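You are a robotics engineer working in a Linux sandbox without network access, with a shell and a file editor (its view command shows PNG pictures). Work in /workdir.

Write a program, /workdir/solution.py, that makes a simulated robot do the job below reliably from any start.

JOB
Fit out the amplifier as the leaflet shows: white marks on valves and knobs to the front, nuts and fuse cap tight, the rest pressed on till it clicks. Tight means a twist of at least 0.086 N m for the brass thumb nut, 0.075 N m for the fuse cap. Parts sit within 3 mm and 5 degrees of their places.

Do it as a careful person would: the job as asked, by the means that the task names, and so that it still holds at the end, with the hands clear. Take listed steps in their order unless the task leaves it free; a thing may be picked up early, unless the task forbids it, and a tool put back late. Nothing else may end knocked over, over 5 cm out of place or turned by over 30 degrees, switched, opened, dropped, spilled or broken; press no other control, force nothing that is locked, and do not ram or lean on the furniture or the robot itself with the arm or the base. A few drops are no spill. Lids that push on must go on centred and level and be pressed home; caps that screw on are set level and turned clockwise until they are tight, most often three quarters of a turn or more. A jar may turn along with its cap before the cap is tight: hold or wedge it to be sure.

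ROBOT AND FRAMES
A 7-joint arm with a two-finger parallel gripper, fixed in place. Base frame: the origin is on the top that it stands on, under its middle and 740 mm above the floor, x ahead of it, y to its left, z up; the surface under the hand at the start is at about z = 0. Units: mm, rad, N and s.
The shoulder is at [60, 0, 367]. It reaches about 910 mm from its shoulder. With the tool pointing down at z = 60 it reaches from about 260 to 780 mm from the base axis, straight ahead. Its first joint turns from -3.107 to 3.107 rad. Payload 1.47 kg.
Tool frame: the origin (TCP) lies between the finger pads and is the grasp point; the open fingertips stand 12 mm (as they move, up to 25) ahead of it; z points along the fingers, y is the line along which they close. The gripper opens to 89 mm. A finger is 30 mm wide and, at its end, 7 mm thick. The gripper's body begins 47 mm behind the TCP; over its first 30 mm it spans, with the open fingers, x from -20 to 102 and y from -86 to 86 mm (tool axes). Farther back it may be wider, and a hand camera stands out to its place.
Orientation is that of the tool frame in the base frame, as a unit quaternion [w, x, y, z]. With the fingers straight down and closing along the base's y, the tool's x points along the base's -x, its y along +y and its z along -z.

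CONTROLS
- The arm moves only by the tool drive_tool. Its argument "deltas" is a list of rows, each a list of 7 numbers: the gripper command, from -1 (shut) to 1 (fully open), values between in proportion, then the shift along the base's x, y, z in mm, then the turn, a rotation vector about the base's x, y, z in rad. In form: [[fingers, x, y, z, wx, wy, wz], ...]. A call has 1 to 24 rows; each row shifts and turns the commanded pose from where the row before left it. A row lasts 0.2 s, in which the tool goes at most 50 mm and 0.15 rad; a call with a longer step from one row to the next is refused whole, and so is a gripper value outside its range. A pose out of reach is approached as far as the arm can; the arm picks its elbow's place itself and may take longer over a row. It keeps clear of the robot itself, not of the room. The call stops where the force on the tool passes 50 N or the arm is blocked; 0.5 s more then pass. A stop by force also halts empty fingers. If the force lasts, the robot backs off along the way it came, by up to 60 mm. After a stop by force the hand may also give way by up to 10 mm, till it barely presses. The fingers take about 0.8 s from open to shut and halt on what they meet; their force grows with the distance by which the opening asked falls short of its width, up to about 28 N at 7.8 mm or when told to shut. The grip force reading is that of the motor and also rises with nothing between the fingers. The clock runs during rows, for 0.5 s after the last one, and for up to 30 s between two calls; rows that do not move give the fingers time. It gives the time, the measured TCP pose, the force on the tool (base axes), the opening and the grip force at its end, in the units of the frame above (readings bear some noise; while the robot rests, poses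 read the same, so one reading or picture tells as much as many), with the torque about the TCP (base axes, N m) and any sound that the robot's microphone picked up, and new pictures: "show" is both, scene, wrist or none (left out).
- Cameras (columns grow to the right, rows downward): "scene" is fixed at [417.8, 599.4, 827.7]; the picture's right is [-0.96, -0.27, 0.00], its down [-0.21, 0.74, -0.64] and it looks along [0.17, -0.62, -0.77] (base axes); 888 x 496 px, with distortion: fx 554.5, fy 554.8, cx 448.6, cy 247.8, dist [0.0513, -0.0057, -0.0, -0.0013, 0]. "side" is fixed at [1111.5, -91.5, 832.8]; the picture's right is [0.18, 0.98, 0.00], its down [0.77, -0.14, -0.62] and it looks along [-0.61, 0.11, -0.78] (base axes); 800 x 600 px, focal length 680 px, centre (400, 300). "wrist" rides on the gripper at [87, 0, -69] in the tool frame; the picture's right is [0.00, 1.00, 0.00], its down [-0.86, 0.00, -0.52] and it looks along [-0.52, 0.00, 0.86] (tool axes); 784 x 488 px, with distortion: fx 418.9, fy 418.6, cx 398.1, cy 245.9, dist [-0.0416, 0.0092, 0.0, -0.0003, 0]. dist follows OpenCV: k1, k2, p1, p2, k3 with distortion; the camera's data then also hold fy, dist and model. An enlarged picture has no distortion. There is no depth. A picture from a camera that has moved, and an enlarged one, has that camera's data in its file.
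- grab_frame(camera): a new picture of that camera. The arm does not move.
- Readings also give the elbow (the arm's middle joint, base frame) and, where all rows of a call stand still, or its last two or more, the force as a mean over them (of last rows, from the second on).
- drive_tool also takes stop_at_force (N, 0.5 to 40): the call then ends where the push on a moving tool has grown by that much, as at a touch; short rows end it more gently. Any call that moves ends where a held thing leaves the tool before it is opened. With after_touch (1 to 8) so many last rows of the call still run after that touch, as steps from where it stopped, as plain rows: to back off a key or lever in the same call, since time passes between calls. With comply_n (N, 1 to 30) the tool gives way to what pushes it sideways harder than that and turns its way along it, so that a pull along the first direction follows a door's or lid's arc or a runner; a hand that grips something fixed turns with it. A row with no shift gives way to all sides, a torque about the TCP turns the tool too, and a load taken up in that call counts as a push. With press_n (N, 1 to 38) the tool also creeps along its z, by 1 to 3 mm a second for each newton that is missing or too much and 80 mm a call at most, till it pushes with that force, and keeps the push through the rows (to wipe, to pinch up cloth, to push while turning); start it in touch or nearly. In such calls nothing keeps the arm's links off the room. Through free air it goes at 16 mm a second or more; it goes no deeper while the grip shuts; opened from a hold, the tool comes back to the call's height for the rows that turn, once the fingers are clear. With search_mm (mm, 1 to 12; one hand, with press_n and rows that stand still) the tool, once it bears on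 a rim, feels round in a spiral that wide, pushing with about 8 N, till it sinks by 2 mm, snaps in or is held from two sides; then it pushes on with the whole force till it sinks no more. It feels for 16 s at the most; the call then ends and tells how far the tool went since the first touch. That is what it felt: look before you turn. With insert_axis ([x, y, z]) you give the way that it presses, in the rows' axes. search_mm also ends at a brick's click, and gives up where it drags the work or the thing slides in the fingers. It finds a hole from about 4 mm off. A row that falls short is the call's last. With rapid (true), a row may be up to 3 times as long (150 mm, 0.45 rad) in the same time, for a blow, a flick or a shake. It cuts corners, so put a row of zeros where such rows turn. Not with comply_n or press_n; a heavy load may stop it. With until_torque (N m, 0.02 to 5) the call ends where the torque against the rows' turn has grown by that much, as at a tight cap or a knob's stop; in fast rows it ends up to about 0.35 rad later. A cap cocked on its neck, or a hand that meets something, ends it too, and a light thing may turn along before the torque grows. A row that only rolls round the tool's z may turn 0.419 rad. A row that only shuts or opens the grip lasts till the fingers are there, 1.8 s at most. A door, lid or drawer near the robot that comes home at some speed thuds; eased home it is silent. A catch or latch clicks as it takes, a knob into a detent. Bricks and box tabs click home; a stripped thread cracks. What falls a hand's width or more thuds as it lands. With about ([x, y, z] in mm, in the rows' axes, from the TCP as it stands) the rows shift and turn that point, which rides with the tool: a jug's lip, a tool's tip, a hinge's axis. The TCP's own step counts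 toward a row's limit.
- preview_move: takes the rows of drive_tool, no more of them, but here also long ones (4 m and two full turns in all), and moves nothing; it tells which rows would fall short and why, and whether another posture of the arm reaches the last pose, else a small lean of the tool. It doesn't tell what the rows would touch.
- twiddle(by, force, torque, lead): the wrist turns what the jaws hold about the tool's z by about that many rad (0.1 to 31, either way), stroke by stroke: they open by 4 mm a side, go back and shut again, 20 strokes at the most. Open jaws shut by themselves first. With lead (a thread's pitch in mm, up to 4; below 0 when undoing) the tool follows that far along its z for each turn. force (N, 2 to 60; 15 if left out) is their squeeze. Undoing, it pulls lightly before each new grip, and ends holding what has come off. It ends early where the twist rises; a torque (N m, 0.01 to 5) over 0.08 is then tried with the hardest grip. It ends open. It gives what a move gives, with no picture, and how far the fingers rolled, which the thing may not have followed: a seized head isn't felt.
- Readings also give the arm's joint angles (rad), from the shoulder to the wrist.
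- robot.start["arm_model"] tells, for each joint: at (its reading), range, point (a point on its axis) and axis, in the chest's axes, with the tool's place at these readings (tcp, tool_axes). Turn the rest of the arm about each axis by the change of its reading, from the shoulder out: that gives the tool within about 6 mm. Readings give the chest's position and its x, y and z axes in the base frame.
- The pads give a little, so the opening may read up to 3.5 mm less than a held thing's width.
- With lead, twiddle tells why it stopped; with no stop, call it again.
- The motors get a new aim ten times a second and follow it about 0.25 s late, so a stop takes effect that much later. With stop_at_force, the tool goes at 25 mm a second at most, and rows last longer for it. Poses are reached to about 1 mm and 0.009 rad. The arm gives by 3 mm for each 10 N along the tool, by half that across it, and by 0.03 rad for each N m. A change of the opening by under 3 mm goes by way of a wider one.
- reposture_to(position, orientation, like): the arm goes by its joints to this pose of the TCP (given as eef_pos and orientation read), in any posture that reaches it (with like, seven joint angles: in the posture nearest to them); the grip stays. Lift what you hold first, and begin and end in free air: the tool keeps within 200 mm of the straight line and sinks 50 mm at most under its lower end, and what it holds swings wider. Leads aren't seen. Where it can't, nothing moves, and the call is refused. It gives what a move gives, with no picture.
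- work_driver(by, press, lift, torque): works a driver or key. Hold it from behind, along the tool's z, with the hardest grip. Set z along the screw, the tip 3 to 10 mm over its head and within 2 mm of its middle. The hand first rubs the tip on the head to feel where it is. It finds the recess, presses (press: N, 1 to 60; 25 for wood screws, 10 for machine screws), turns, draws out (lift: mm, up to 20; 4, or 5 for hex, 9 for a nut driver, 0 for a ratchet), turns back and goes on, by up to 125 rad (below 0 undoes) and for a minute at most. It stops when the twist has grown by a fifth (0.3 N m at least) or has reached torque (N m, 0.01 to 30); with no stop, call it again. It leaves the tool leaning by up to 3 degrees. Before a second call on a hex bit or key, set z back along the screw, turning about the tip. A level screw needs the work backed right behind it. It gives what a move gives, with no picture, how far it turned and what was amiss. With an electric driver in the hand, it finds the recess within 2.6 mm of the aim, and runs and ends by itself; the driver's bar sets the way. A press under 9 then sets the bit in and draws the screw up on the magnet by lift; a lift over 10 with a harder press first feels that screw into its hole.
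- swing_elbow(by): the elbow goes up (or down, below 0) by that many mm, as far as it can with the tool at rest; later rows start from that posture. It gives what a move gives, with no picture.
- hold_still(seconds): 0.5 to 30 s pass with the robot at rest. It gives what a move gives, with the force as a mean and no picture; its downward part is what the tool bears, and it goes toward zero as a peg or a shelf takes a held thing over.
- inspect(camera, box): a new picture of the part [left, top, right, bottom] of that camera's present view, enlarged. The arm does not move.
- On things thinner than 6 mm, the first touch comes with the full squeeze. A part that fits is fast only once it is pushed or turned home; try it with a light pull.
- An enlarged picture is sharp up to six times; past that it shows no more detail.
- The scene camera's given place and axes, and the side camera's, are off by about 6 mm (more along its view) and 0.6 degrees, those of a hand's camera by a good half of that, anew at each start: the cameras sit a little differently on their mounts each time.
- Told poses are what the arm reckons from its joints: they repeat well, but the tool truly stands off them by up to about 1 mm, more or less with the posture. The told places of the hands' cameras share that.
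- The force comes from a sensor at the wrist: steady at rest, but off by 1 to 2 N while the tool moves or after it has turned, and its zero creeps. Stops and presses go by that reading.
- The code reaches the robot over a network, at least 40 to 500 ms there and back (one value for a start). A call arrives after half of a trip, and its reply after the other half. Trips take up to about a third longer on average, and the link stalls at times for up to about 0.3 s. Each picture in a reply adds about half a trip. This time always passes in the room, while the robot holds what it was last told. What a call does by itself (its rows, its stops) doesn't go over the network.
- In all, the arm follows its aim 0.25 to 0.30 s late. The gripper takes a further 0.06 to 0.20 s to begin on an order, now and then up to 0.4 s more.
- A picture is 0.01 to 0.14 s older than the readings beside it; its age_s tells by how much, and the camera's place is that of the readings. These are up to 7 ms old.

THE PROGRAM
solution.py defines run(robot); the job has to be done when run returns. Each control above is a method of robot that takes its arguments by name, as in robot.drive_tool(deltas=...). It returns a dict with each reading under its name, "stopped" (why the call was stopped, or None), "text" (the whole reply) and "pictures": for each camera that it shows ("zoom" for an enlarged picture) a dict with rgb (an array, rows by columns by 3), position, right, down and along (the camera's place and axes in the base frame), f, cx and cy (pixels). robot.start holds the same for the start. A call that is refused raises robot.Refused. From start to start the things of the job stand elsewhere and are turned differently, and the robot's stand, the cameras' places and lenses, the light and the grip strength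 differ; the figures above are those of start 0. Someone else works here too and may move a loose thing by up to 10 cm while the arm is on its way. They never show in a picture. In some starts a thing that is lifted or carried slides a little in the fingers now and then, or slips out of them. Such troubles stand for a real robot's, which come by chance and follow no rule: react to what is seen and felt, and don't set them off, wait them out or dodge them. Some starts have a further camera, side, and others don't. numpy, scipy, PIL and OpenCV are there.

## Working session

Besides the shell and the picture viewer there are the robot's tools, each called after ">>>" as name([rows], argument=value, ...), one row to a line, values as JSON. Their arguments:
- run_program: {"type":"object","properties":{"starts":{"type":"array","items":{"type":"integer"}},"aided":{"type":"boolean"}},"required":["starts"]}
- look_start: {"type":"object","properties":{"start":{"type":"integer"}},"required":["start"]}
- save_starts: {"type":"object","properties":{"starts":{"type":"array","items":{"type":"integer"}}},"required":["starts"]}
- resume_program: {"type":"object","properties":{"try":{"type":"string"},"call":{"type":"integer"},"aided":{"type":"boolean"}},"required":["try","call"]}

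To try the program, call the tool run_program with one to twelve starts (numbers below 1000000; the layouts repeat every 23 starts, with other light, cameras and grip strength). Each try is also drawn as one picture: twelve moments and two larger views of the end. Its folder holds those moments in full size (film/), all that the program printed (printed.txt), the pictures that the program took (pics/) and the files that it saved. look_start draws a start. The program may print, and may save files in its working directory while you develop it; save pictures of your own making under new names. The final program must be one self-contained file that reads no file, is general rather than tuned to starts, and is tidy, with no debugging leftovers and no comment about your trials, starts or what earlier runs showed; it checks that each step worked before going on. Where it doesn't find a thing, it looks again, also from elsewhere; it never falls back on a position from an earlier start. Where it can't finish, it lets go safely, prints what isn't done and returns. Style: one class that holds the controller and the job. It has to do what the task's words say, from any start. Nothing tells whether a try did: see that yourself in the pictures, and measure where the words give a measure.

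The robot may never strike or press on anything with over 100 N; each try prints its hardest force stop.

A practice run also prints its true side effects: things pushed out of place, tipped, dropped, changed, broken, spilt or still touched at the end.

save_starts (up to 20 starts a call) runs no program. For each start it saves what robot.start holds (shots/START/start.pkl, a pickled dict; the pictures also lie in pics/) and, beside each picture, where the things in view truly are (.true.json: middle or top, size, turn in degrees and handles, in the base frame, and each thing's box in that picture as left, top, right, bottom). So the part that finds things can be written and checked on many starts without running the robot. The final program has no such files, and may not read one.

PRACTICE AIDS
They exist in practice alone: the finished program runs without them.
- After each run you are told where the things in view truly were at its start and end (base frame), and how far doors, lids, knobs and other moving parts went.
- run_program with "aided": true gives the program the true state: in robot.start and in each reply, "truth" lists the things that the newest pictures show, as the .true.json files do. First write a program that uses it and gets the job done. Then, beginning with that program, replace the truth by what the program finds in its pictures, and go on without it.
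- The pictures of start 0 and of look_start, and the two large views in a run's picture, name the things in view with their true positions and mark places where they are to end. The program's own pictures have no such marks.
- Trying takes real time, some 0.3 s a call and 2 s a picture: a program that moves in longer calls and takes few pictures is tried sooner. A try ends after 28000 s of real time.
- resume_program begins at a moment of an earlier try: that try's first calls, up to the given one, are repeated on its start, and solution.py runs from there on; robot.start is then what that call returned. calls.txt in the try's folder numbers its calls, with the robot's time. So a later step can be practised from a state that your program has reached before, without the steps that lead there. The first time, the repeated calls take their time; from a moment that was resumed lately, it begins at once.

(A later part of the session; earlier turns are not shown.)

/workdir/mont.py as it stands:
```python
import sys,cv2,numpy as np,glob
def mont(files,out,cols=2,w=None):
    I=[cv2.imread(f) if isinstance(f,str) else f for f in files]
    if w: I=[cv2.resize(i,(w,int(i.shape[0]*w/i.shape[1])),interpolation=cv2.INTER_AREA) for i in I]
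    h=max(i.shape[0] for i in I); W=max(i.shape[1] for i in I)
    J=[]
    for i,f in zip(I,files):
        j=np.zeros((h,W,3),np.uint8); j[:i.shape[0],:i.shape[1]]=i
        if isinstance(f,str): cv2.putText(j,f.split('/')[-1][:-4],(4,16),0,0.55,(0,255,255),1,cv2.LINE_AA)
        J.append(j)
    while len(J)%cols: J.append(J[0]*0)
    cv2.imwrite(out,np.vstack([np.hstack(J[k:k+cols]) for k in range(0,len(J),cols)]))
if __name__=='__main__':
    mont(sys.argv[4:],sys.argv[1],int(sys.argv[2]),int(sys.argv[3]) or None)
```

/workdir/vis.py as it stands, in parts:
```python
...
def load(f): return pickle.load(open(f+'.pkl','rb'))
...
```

View /workdir/view/a.png

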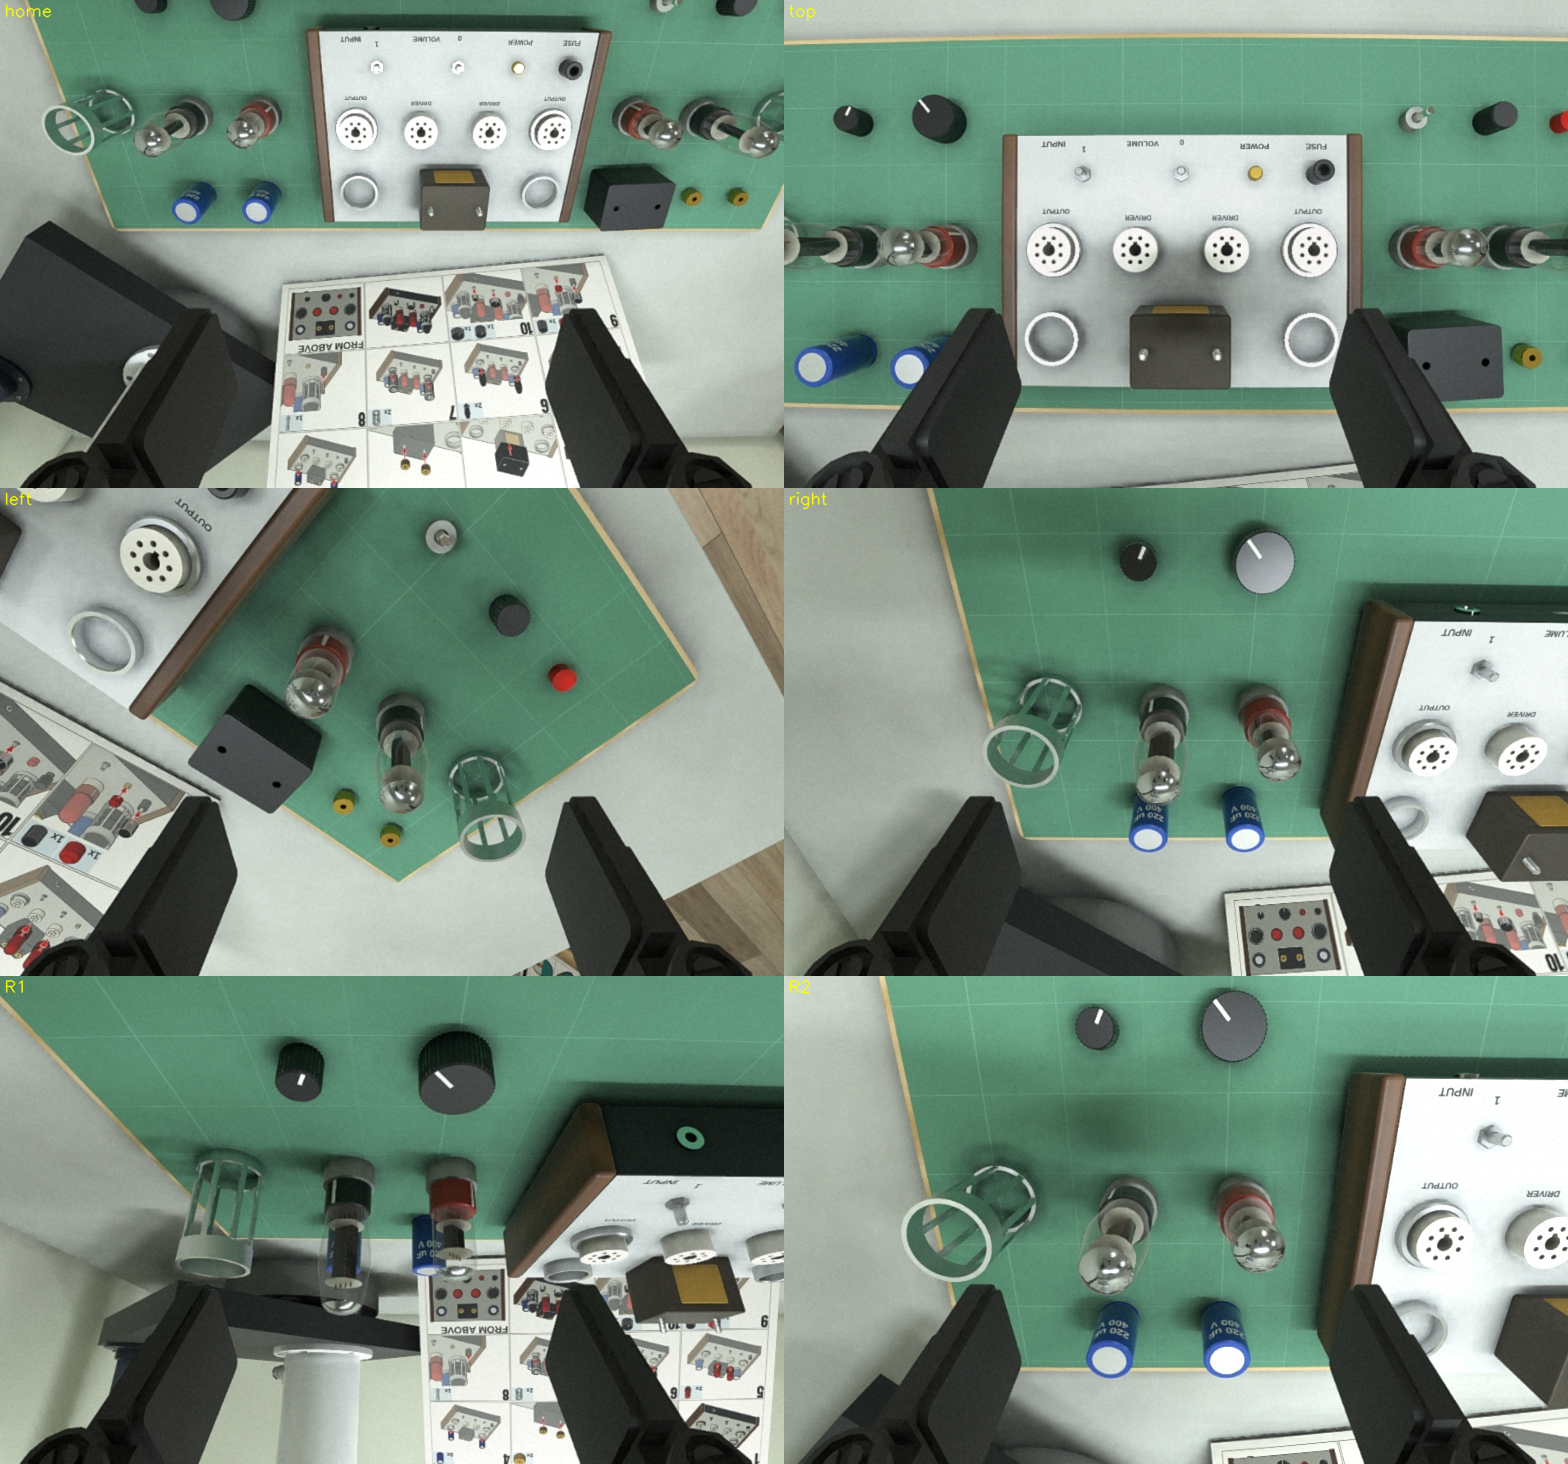

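```bash
cd /workdir; python3 mont.py view/a.png 5 380 runs/005_start0/left_*.png runs/005_start0/right_*.png runs/007_start0/R1_*.png; ls runs/008_start0 runs/010_start0 runs/011_start0 runs/012_start0 runs/013_start0| grep png | tr '\n' ' '; python3 mont.py view/b.png 6 320 runs/010_start0/{cap,sv,lv,gu,lk,sk}{0,1,2}.png runs/008_start0/{cov,nut}{0,1,2}.png
```

```text
cov0.png cov1.png cov2.png cov3.png cov4.png film.png nut0.png nut1.png nut2.png nut3.png cap0.png cap1.png cap2.png film.png gu0.png gu1.png gu2.png lk0.png lk1.png lk2.png lv0.png lv1.png lv2.png sk0.png sk1.png sk2.png sv0.png sv1.png sv2.png w0.png F.png F_fu.png L1.png L1_fc.png L1_fu.png fc0.png fc1.png fc2.png film.png fu0.png fu1.png fu2.png le0.png le1.png le2.png w0.png F.png F_fu.png fc0.png fc1.png fc2.png fcdone.png film.png fu0.png fu1.png fu2.png nut0.png nut1.png nut2.png w0.png done.png film.png nut0.png nut1.png nut2.png w0.png 
```

View /workdir/view/a.png

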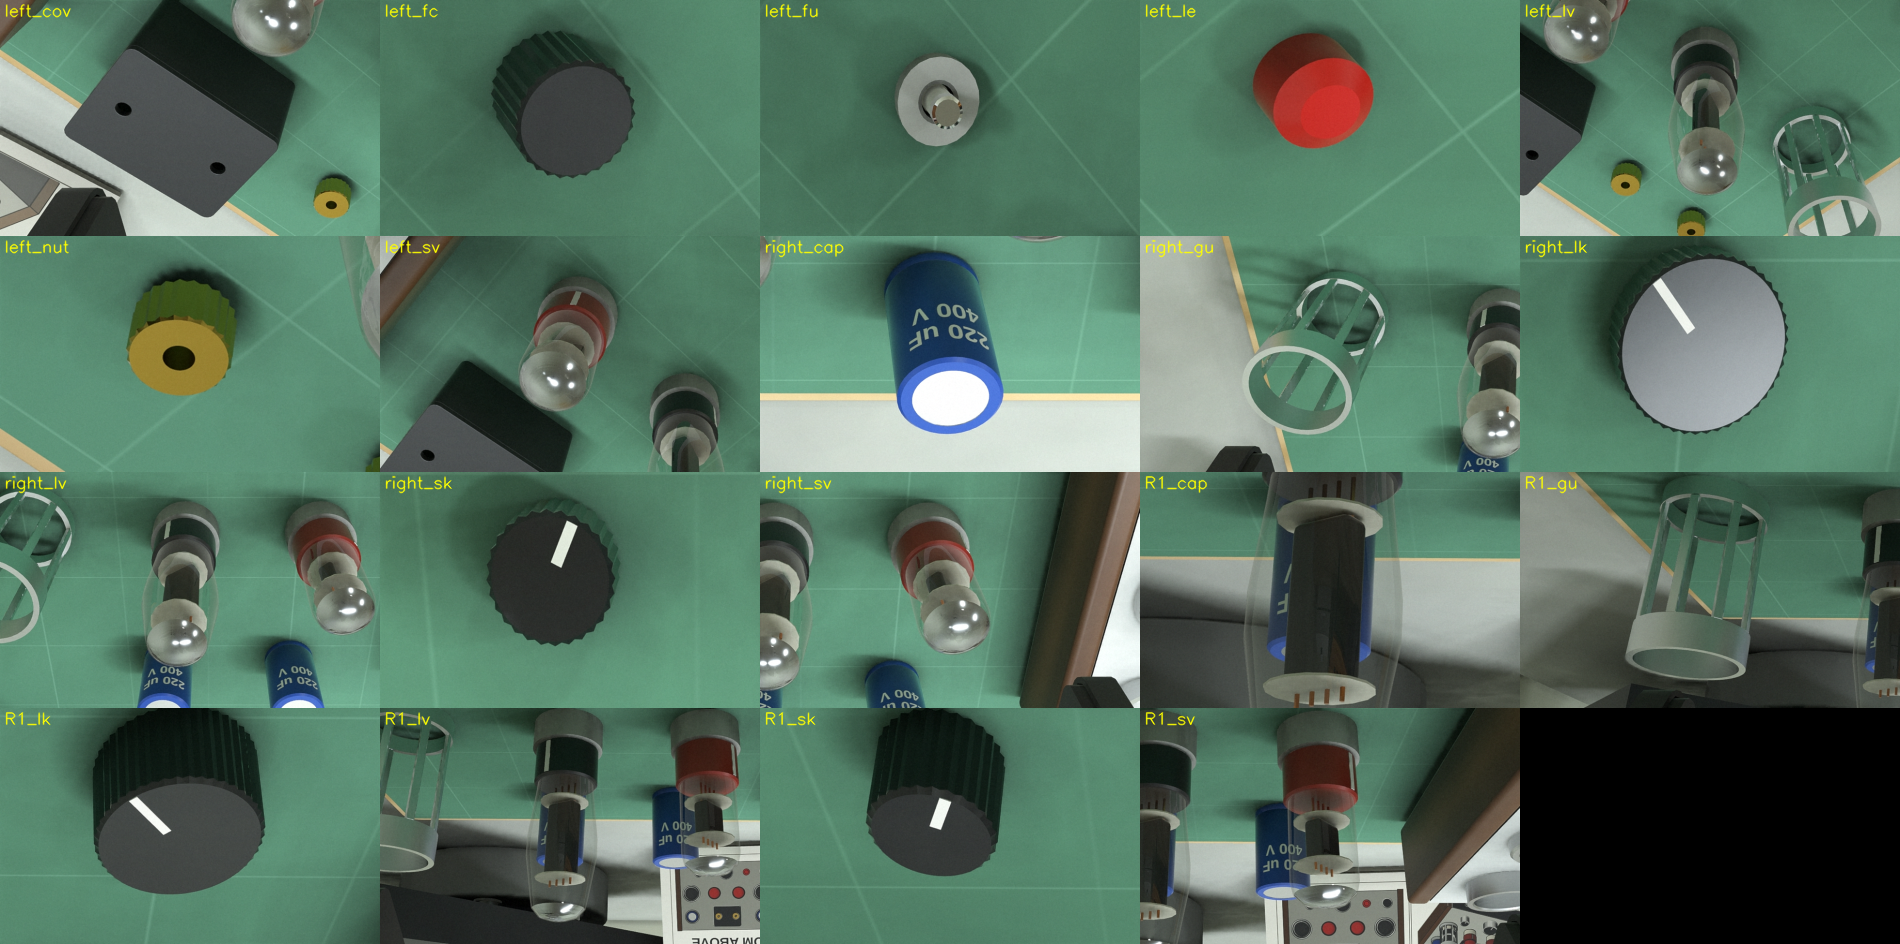

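View /workdir/view/b.png

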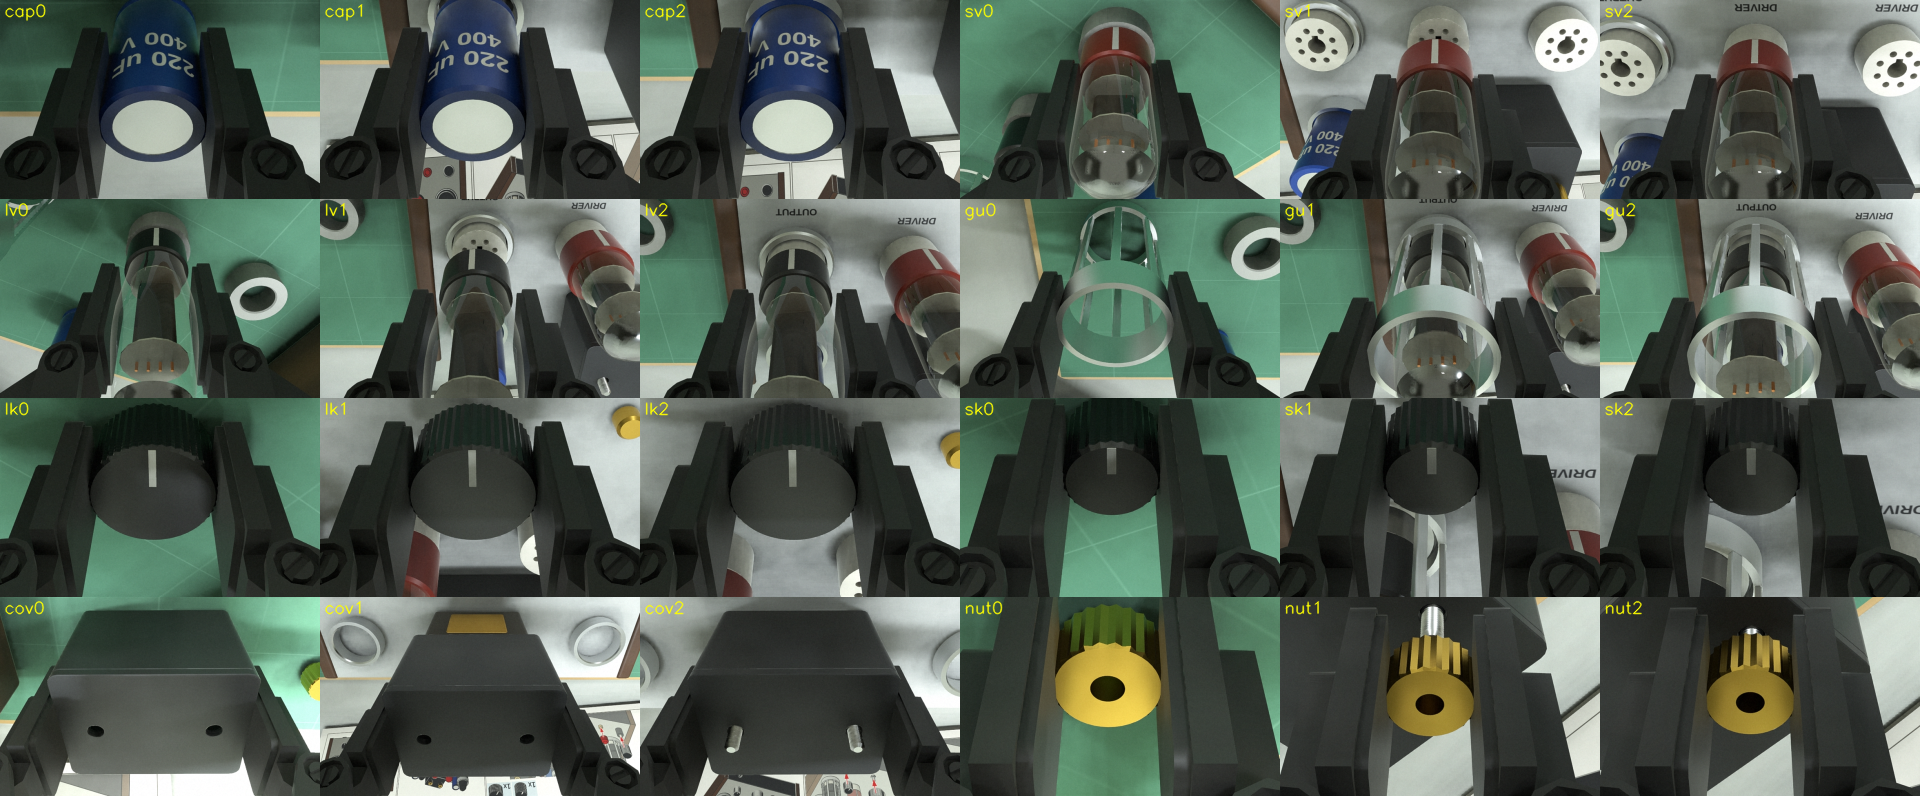

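```bash
cd /workdir; python3 - <<'E'
import pickle,numpy as np
for n in ['007_start0/R1_gu','010_start0/sv1','007_start0/c00z','007_start0/R1']:
    c=pickle.load(open('runs/'+n+'.pkl','rb')); print({k:(v.shape if k=='rgb' else v) for k,v in c.items()})
s=pickle.load(open('shots/3/start.pkl','rb')); print(s.keys()); print(s['text'][:1500]); print(s['arm_model'])
E
tail -30 runs/013_start0/printed.txt; tail -5 runs/013_start0/calls.txt; python3 mont.py view/a.png 4 444 shots/{1,2,3,4,5,6,7,8,9,10,11,12}/pics/000_scene.png
```

```text
{'position': array([524.6, 333.4, 162.3]), 'right': array([ 0.7089, -0.7053, -0.0064]), 'down': array([-0.2791, -0.2889,  0.9157]), 'along': array([-0.6478, -0.6474, -0.4017]), 'f': 1352.6, 'cx': 945.5, 'cy': 248.7, 'age_s': 0.115, 'rgb': (488, 784, 3), 'name': 'R1_gu', 'p': array([446.5, 254.7, 156.6]), 'q': [0.114, 0.88, 0.367, -0.28], 'opening': 88.8, 'joints': [0.691, 0.691, -0.079, 1.571, -0.047, 1.489, -0.159]}
{'position': array([538.3,  68.1, 211.3]), 'right': array([ 0.7081, -0.7061, -0.0018]), 'down': array([-0.6029, -0.606 ,  0.5189]), 'along': array([-0.3674, -0.3664, -0.8549]), 'f': 809.6, 'cx': 392.0, 'cy': 118.2, 'age_s': 0.133, 'rgb': (488, 784, 3), 'name': 'sv1', 'p': array([477.2,   6.7, 143.2]), 'q': [0.0, 0.924, 0.383, -0.001], 'opening': 28.5, 'joints': [-0.194, 0.176, 0.204, 2.44, -0.072, 0.532, -0.719]}
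{'position': array([505.5, -11.5, 369.7]), 'right': array([ 0.7074, -0.7069, -0.0032]), 'down': array([-0.7069, -0.7073, -0.0054]), 'along': array([ 0.0015,  0.0061, -1.    ]), 'f': 968.3, 'cx': 390.9, 'cy': 243.9, 'age_s': 0.135, 'rgb': (488, 784, 3), 'name': 'c00z', 'p': array([478.6, -38.2, 266.4]), 'q': [-0.106, 0.889, 0.369, 0.25], 'opening': 88.8, 'joints': [0.101, -0.232, -0.346, 2.571, 0.712, 0.618, -1.588]}
{'position': array([524.5, 333.5, 162.2]), 'right': array([ 0.7088, -0.7053, -0.0063]), 'down': array([-0.2792, -0.2888,  0.9157]), 'along': array([-0.6478, -0.6474, -0.4016]), 'f': 418.9, 'cx': 398.1, 'cy': 245.9, 'fy': 418.6, 'dist': array([-0.0416,  0.0092,  0.    , -0.0003,  0.    ]), 'model': 'radial', 'age_s': 0.103, 'rgb': (488, 784, 3), 'name': 'R1', 'p': array([446.5, 254.7, 156.6]), 'q': [0.114, 0.88, 0.367, -0.28], 'opening': 88.8, 'joints': [0.691, 0.691, -0.079, 1.571, -0.047, 1.489, -0.159]}
dict_keys(['stopped', 'text', 'time', 'eef_pos', 'orientation', 'force', 'moment', 'opening', 'grasp_force', 'joint angles', 'elbow', 'chest position', 'chest axes', 'pictures', 'arm_model'])
time: 0.0
eef_pos: [347.1, -265.5, 339.4]
orientation: [0.0, -0.001, 1.0, 0.001]
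force: [0.0, 0.0, 0.0]
moment: [0.0, 0.0, 0.0]
opening: 88.8
grasp_force: 0.1
joint angles: [-0.853, -0.271, 0.098, 2.283, 0.03, 1.129, 2.368]
elbow: [44.9, 24.1, 663.0]
chest position: [0.0, -0.1, 367.1]
chest axes: [[1.0, 0.0004, 0.0], [-0.0004, 1.0, 0.0], [0.0, 0.0, 1.0]]
{'at': [-0.85259, -0.27053, 0.09687, 2.28341, 0.02932, 1.1287, 2.36841], 'range': [[-3.05433, 3.05433], [-2.02458, 2.05949], [-3.05433, 3.05433], [-0.05236, 3.15905], [-3.05433, 3.05433], [-1.65806, 3.10669], [-3.05433, 3.05433]], 'point': [[60.0, 0.0, 0.0], [60.0, 0.0, 0.0], [8.5, 59.0, 282.4], [45.4, 24.4, 296.3], [292.6, -212.9, 219.5], [292.6, -212.9, 219.5], [347.0, -265.8, 122.4]], 'axis': [[0.0, 0.0, 1.0], [0.753, 0.658, 0.0], [-0.1759, 0.2013, 0.9636], [0.6882, 0.7251, -0.0259], [0.6476, -0.6299, -0.4288], [0.6974, 0.7167, 0.0006], [-0.0004, 0.0011, -1.0]], 'slides': [False, False, False, False, False, False, False], 'tcp': [347.0, -265.6, -27.4], 'tool_axes': [[-1.0, -0.0013, 0.0004], [-0.0013, 1.0, 0.0011], [-0.0004, 0.0011, -1.0]]}
turn t 450.7 yaw -159.7 p [ 22.27  69.23 140.  ] F [-2.8, 3.1, -0.1] Mz 0.02 17.1 5.7  []
back t 455.5 yaw 150.0 p [ 19.09  68.87 141.5 ] F [0.6, 1.3, 0.1] Mz 0.02 17.7 6.9  []
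turn t 459.1 yaw -159.8 p [ 22.56  69.79 140.4 ] F [-4.8, 3.6, 0.1] Mz 0.02 17.1 6.7  []
back t 464.3 yaw 150.1 p [ 18.74  68.52 140.5 ] F [-0.2, 0.5, 0.1] Mz -0.01 17.7 6.4  []
turn t 465.5 yaw 117.9 p [ 18.95  70.29 139.7 ] F [-0.6, 0.4, 0.2] Mz -0.05 17.1 6.3 stopped in row 3: the torque g []
back t 469.6 yaw 149.9 p [ 21.64  70.   139.6 ] F [0.2, -0.3, 0.0] Mz 0.0 24.0 0.0  []
grip t 471.0 yaw 149.9 p [ 21.57  69.23 139.7 ] F [1.4, 2.1, -0.3] Mz 0.02 17.1 27.9  []
step t 471.9 yaw 148.0 p [ 21.57  69.23 139.7 ] F [0.1, 0.2, 0.0] Mz 0.03 17.1 27.9  []
step t 472.9 yaw 145.4 p [ 21.57  69.23 139.7 ] F [-0.1, -0.4, 0.2] Mz 0.07 17.1 27.8  []
step t 473.8 yaw 143.4 p [ 21.5  69.3 139.7] F [-0.3, -0.4, 0.1] Mz 0.05 17.1 27.8  []
step t 474.7 yaw 140.8 p [ 21.5  69.3 139.7] F [0.0, -0.5, 0.2] Mz 0.08 17.1 28.6  []
step t 475.6 yaw 138.6 p [ 21.57  69.37 139.7 ] F [-0.3, -0.7, -0.1] Mz 0.07 17.1 27.9  []
step t 476.6 yaw 136.5 p [ 21.57  69.37 139.7 ] F [0.3, -0.2, 0.0] Mz 0.09 17.1 28.1  []
step t 477.5 yaw 134.1 p [ 21.5   69.44 139.7 ] F [-0.1, 0.2, 0.0] Mz 0.06 17.1 27.8  []
step t 478.4 yaw 131.8 p [ 21.57  69.51 139.7 ] F [0.4, -0.5, -0.1] Mz 0.13 17.1 28.2  []
step t 479.3 yaw 129.4 p [ 21.57  69.51 139.7 ] F [-0.6, -0.2, 0.4] Mz 0.13 17.1 27.9  []
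step t 480.2 yaw 127.3 p [ 21.57  69.51 139.7 ] F [-0.2, -0.4, 0.3] Mz 0.16 17.1 28.2  []
step t 481.1 yaw 125.1 p [ 21.64  69.58 139.7 ] F [0.0, -0.3, -0.2] Mz 0.1 17.1 27.9  []
step t 482.2 yaw 122.8 p [ 21.64  69.58 139.7 ] F [-0.4, -0.5, 0.2] Mz 0.15 17.1 27.5  []
step t 483.2 yaw 120.7 p [ 21.64  69.58 139.7 ] F [-0.3, -0.6, -0.2] Mz 0.14 17.1 27.9  []
step t 484.1 yaw 118.3 p [ 21.78  69.58 139.7 ] F [-0.4, -0.5, -0.1] Mz 0.19 17.7 28.1  []
step t 485.0 yaw 115.9 p [ 21.85  69.65 139.7 ] F [0.2, -0.2, 0.0] Mz 0.2 17.7 27.6  []
step t 485.9 yaw 113.7 p [ 21.92  69.58 139.7 ] F [-0.4, -0.3, 0.3] Mz 0.19 17.7 27.9  []
step t 486.8 yaw 111.3 p [ 21.92  69.58 139.7 ] F [-0.8, 0.1, 0.6] Mz 0.16 17.7 28.2  []
step t 487.7 yaw 109.0 p [ 22.2   69.58 139.9 ] F [0.5, -0.2, -0.3] Mz 0.19 17.7 27.9  []
step t 488.7 yaw 107.0 p [ 22.2   69.58 139.9 ] F [-0.7, 1.8, 0.1] Mz 0.17 18.0 27.8  []
step t 489.6 yaw 104.5 p [ 22.06  69.72 139.9 ] F [-0.3, -0.2, 0.2] Mz 0.12 18.0 28.1  []
step t 490.5 yaw 102.0 p [ 22.06  69.72 139.9 ] F [-0.4, -0.3, 0.1] Mz 0.14 18.0 27.7  []
step t 491.4 yaw 99.7 p [ 22.06  69.72 139.9 ] F [-0.3, -0.3, -0.1] Mz 0.13 18.0 27.8  []
open t 492.7 yaw 99.7 p [ 21.28  68.8  139.8 ] F [0.0, -0.4, 0.0] Mz -0.02 24.0 0.0  []
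219 489.6 s drive_tool
220 490.5 s drive_tool
221 491.4 s drive_tool
222 492.7 s drive_tool
223 492.9 s inspect
```

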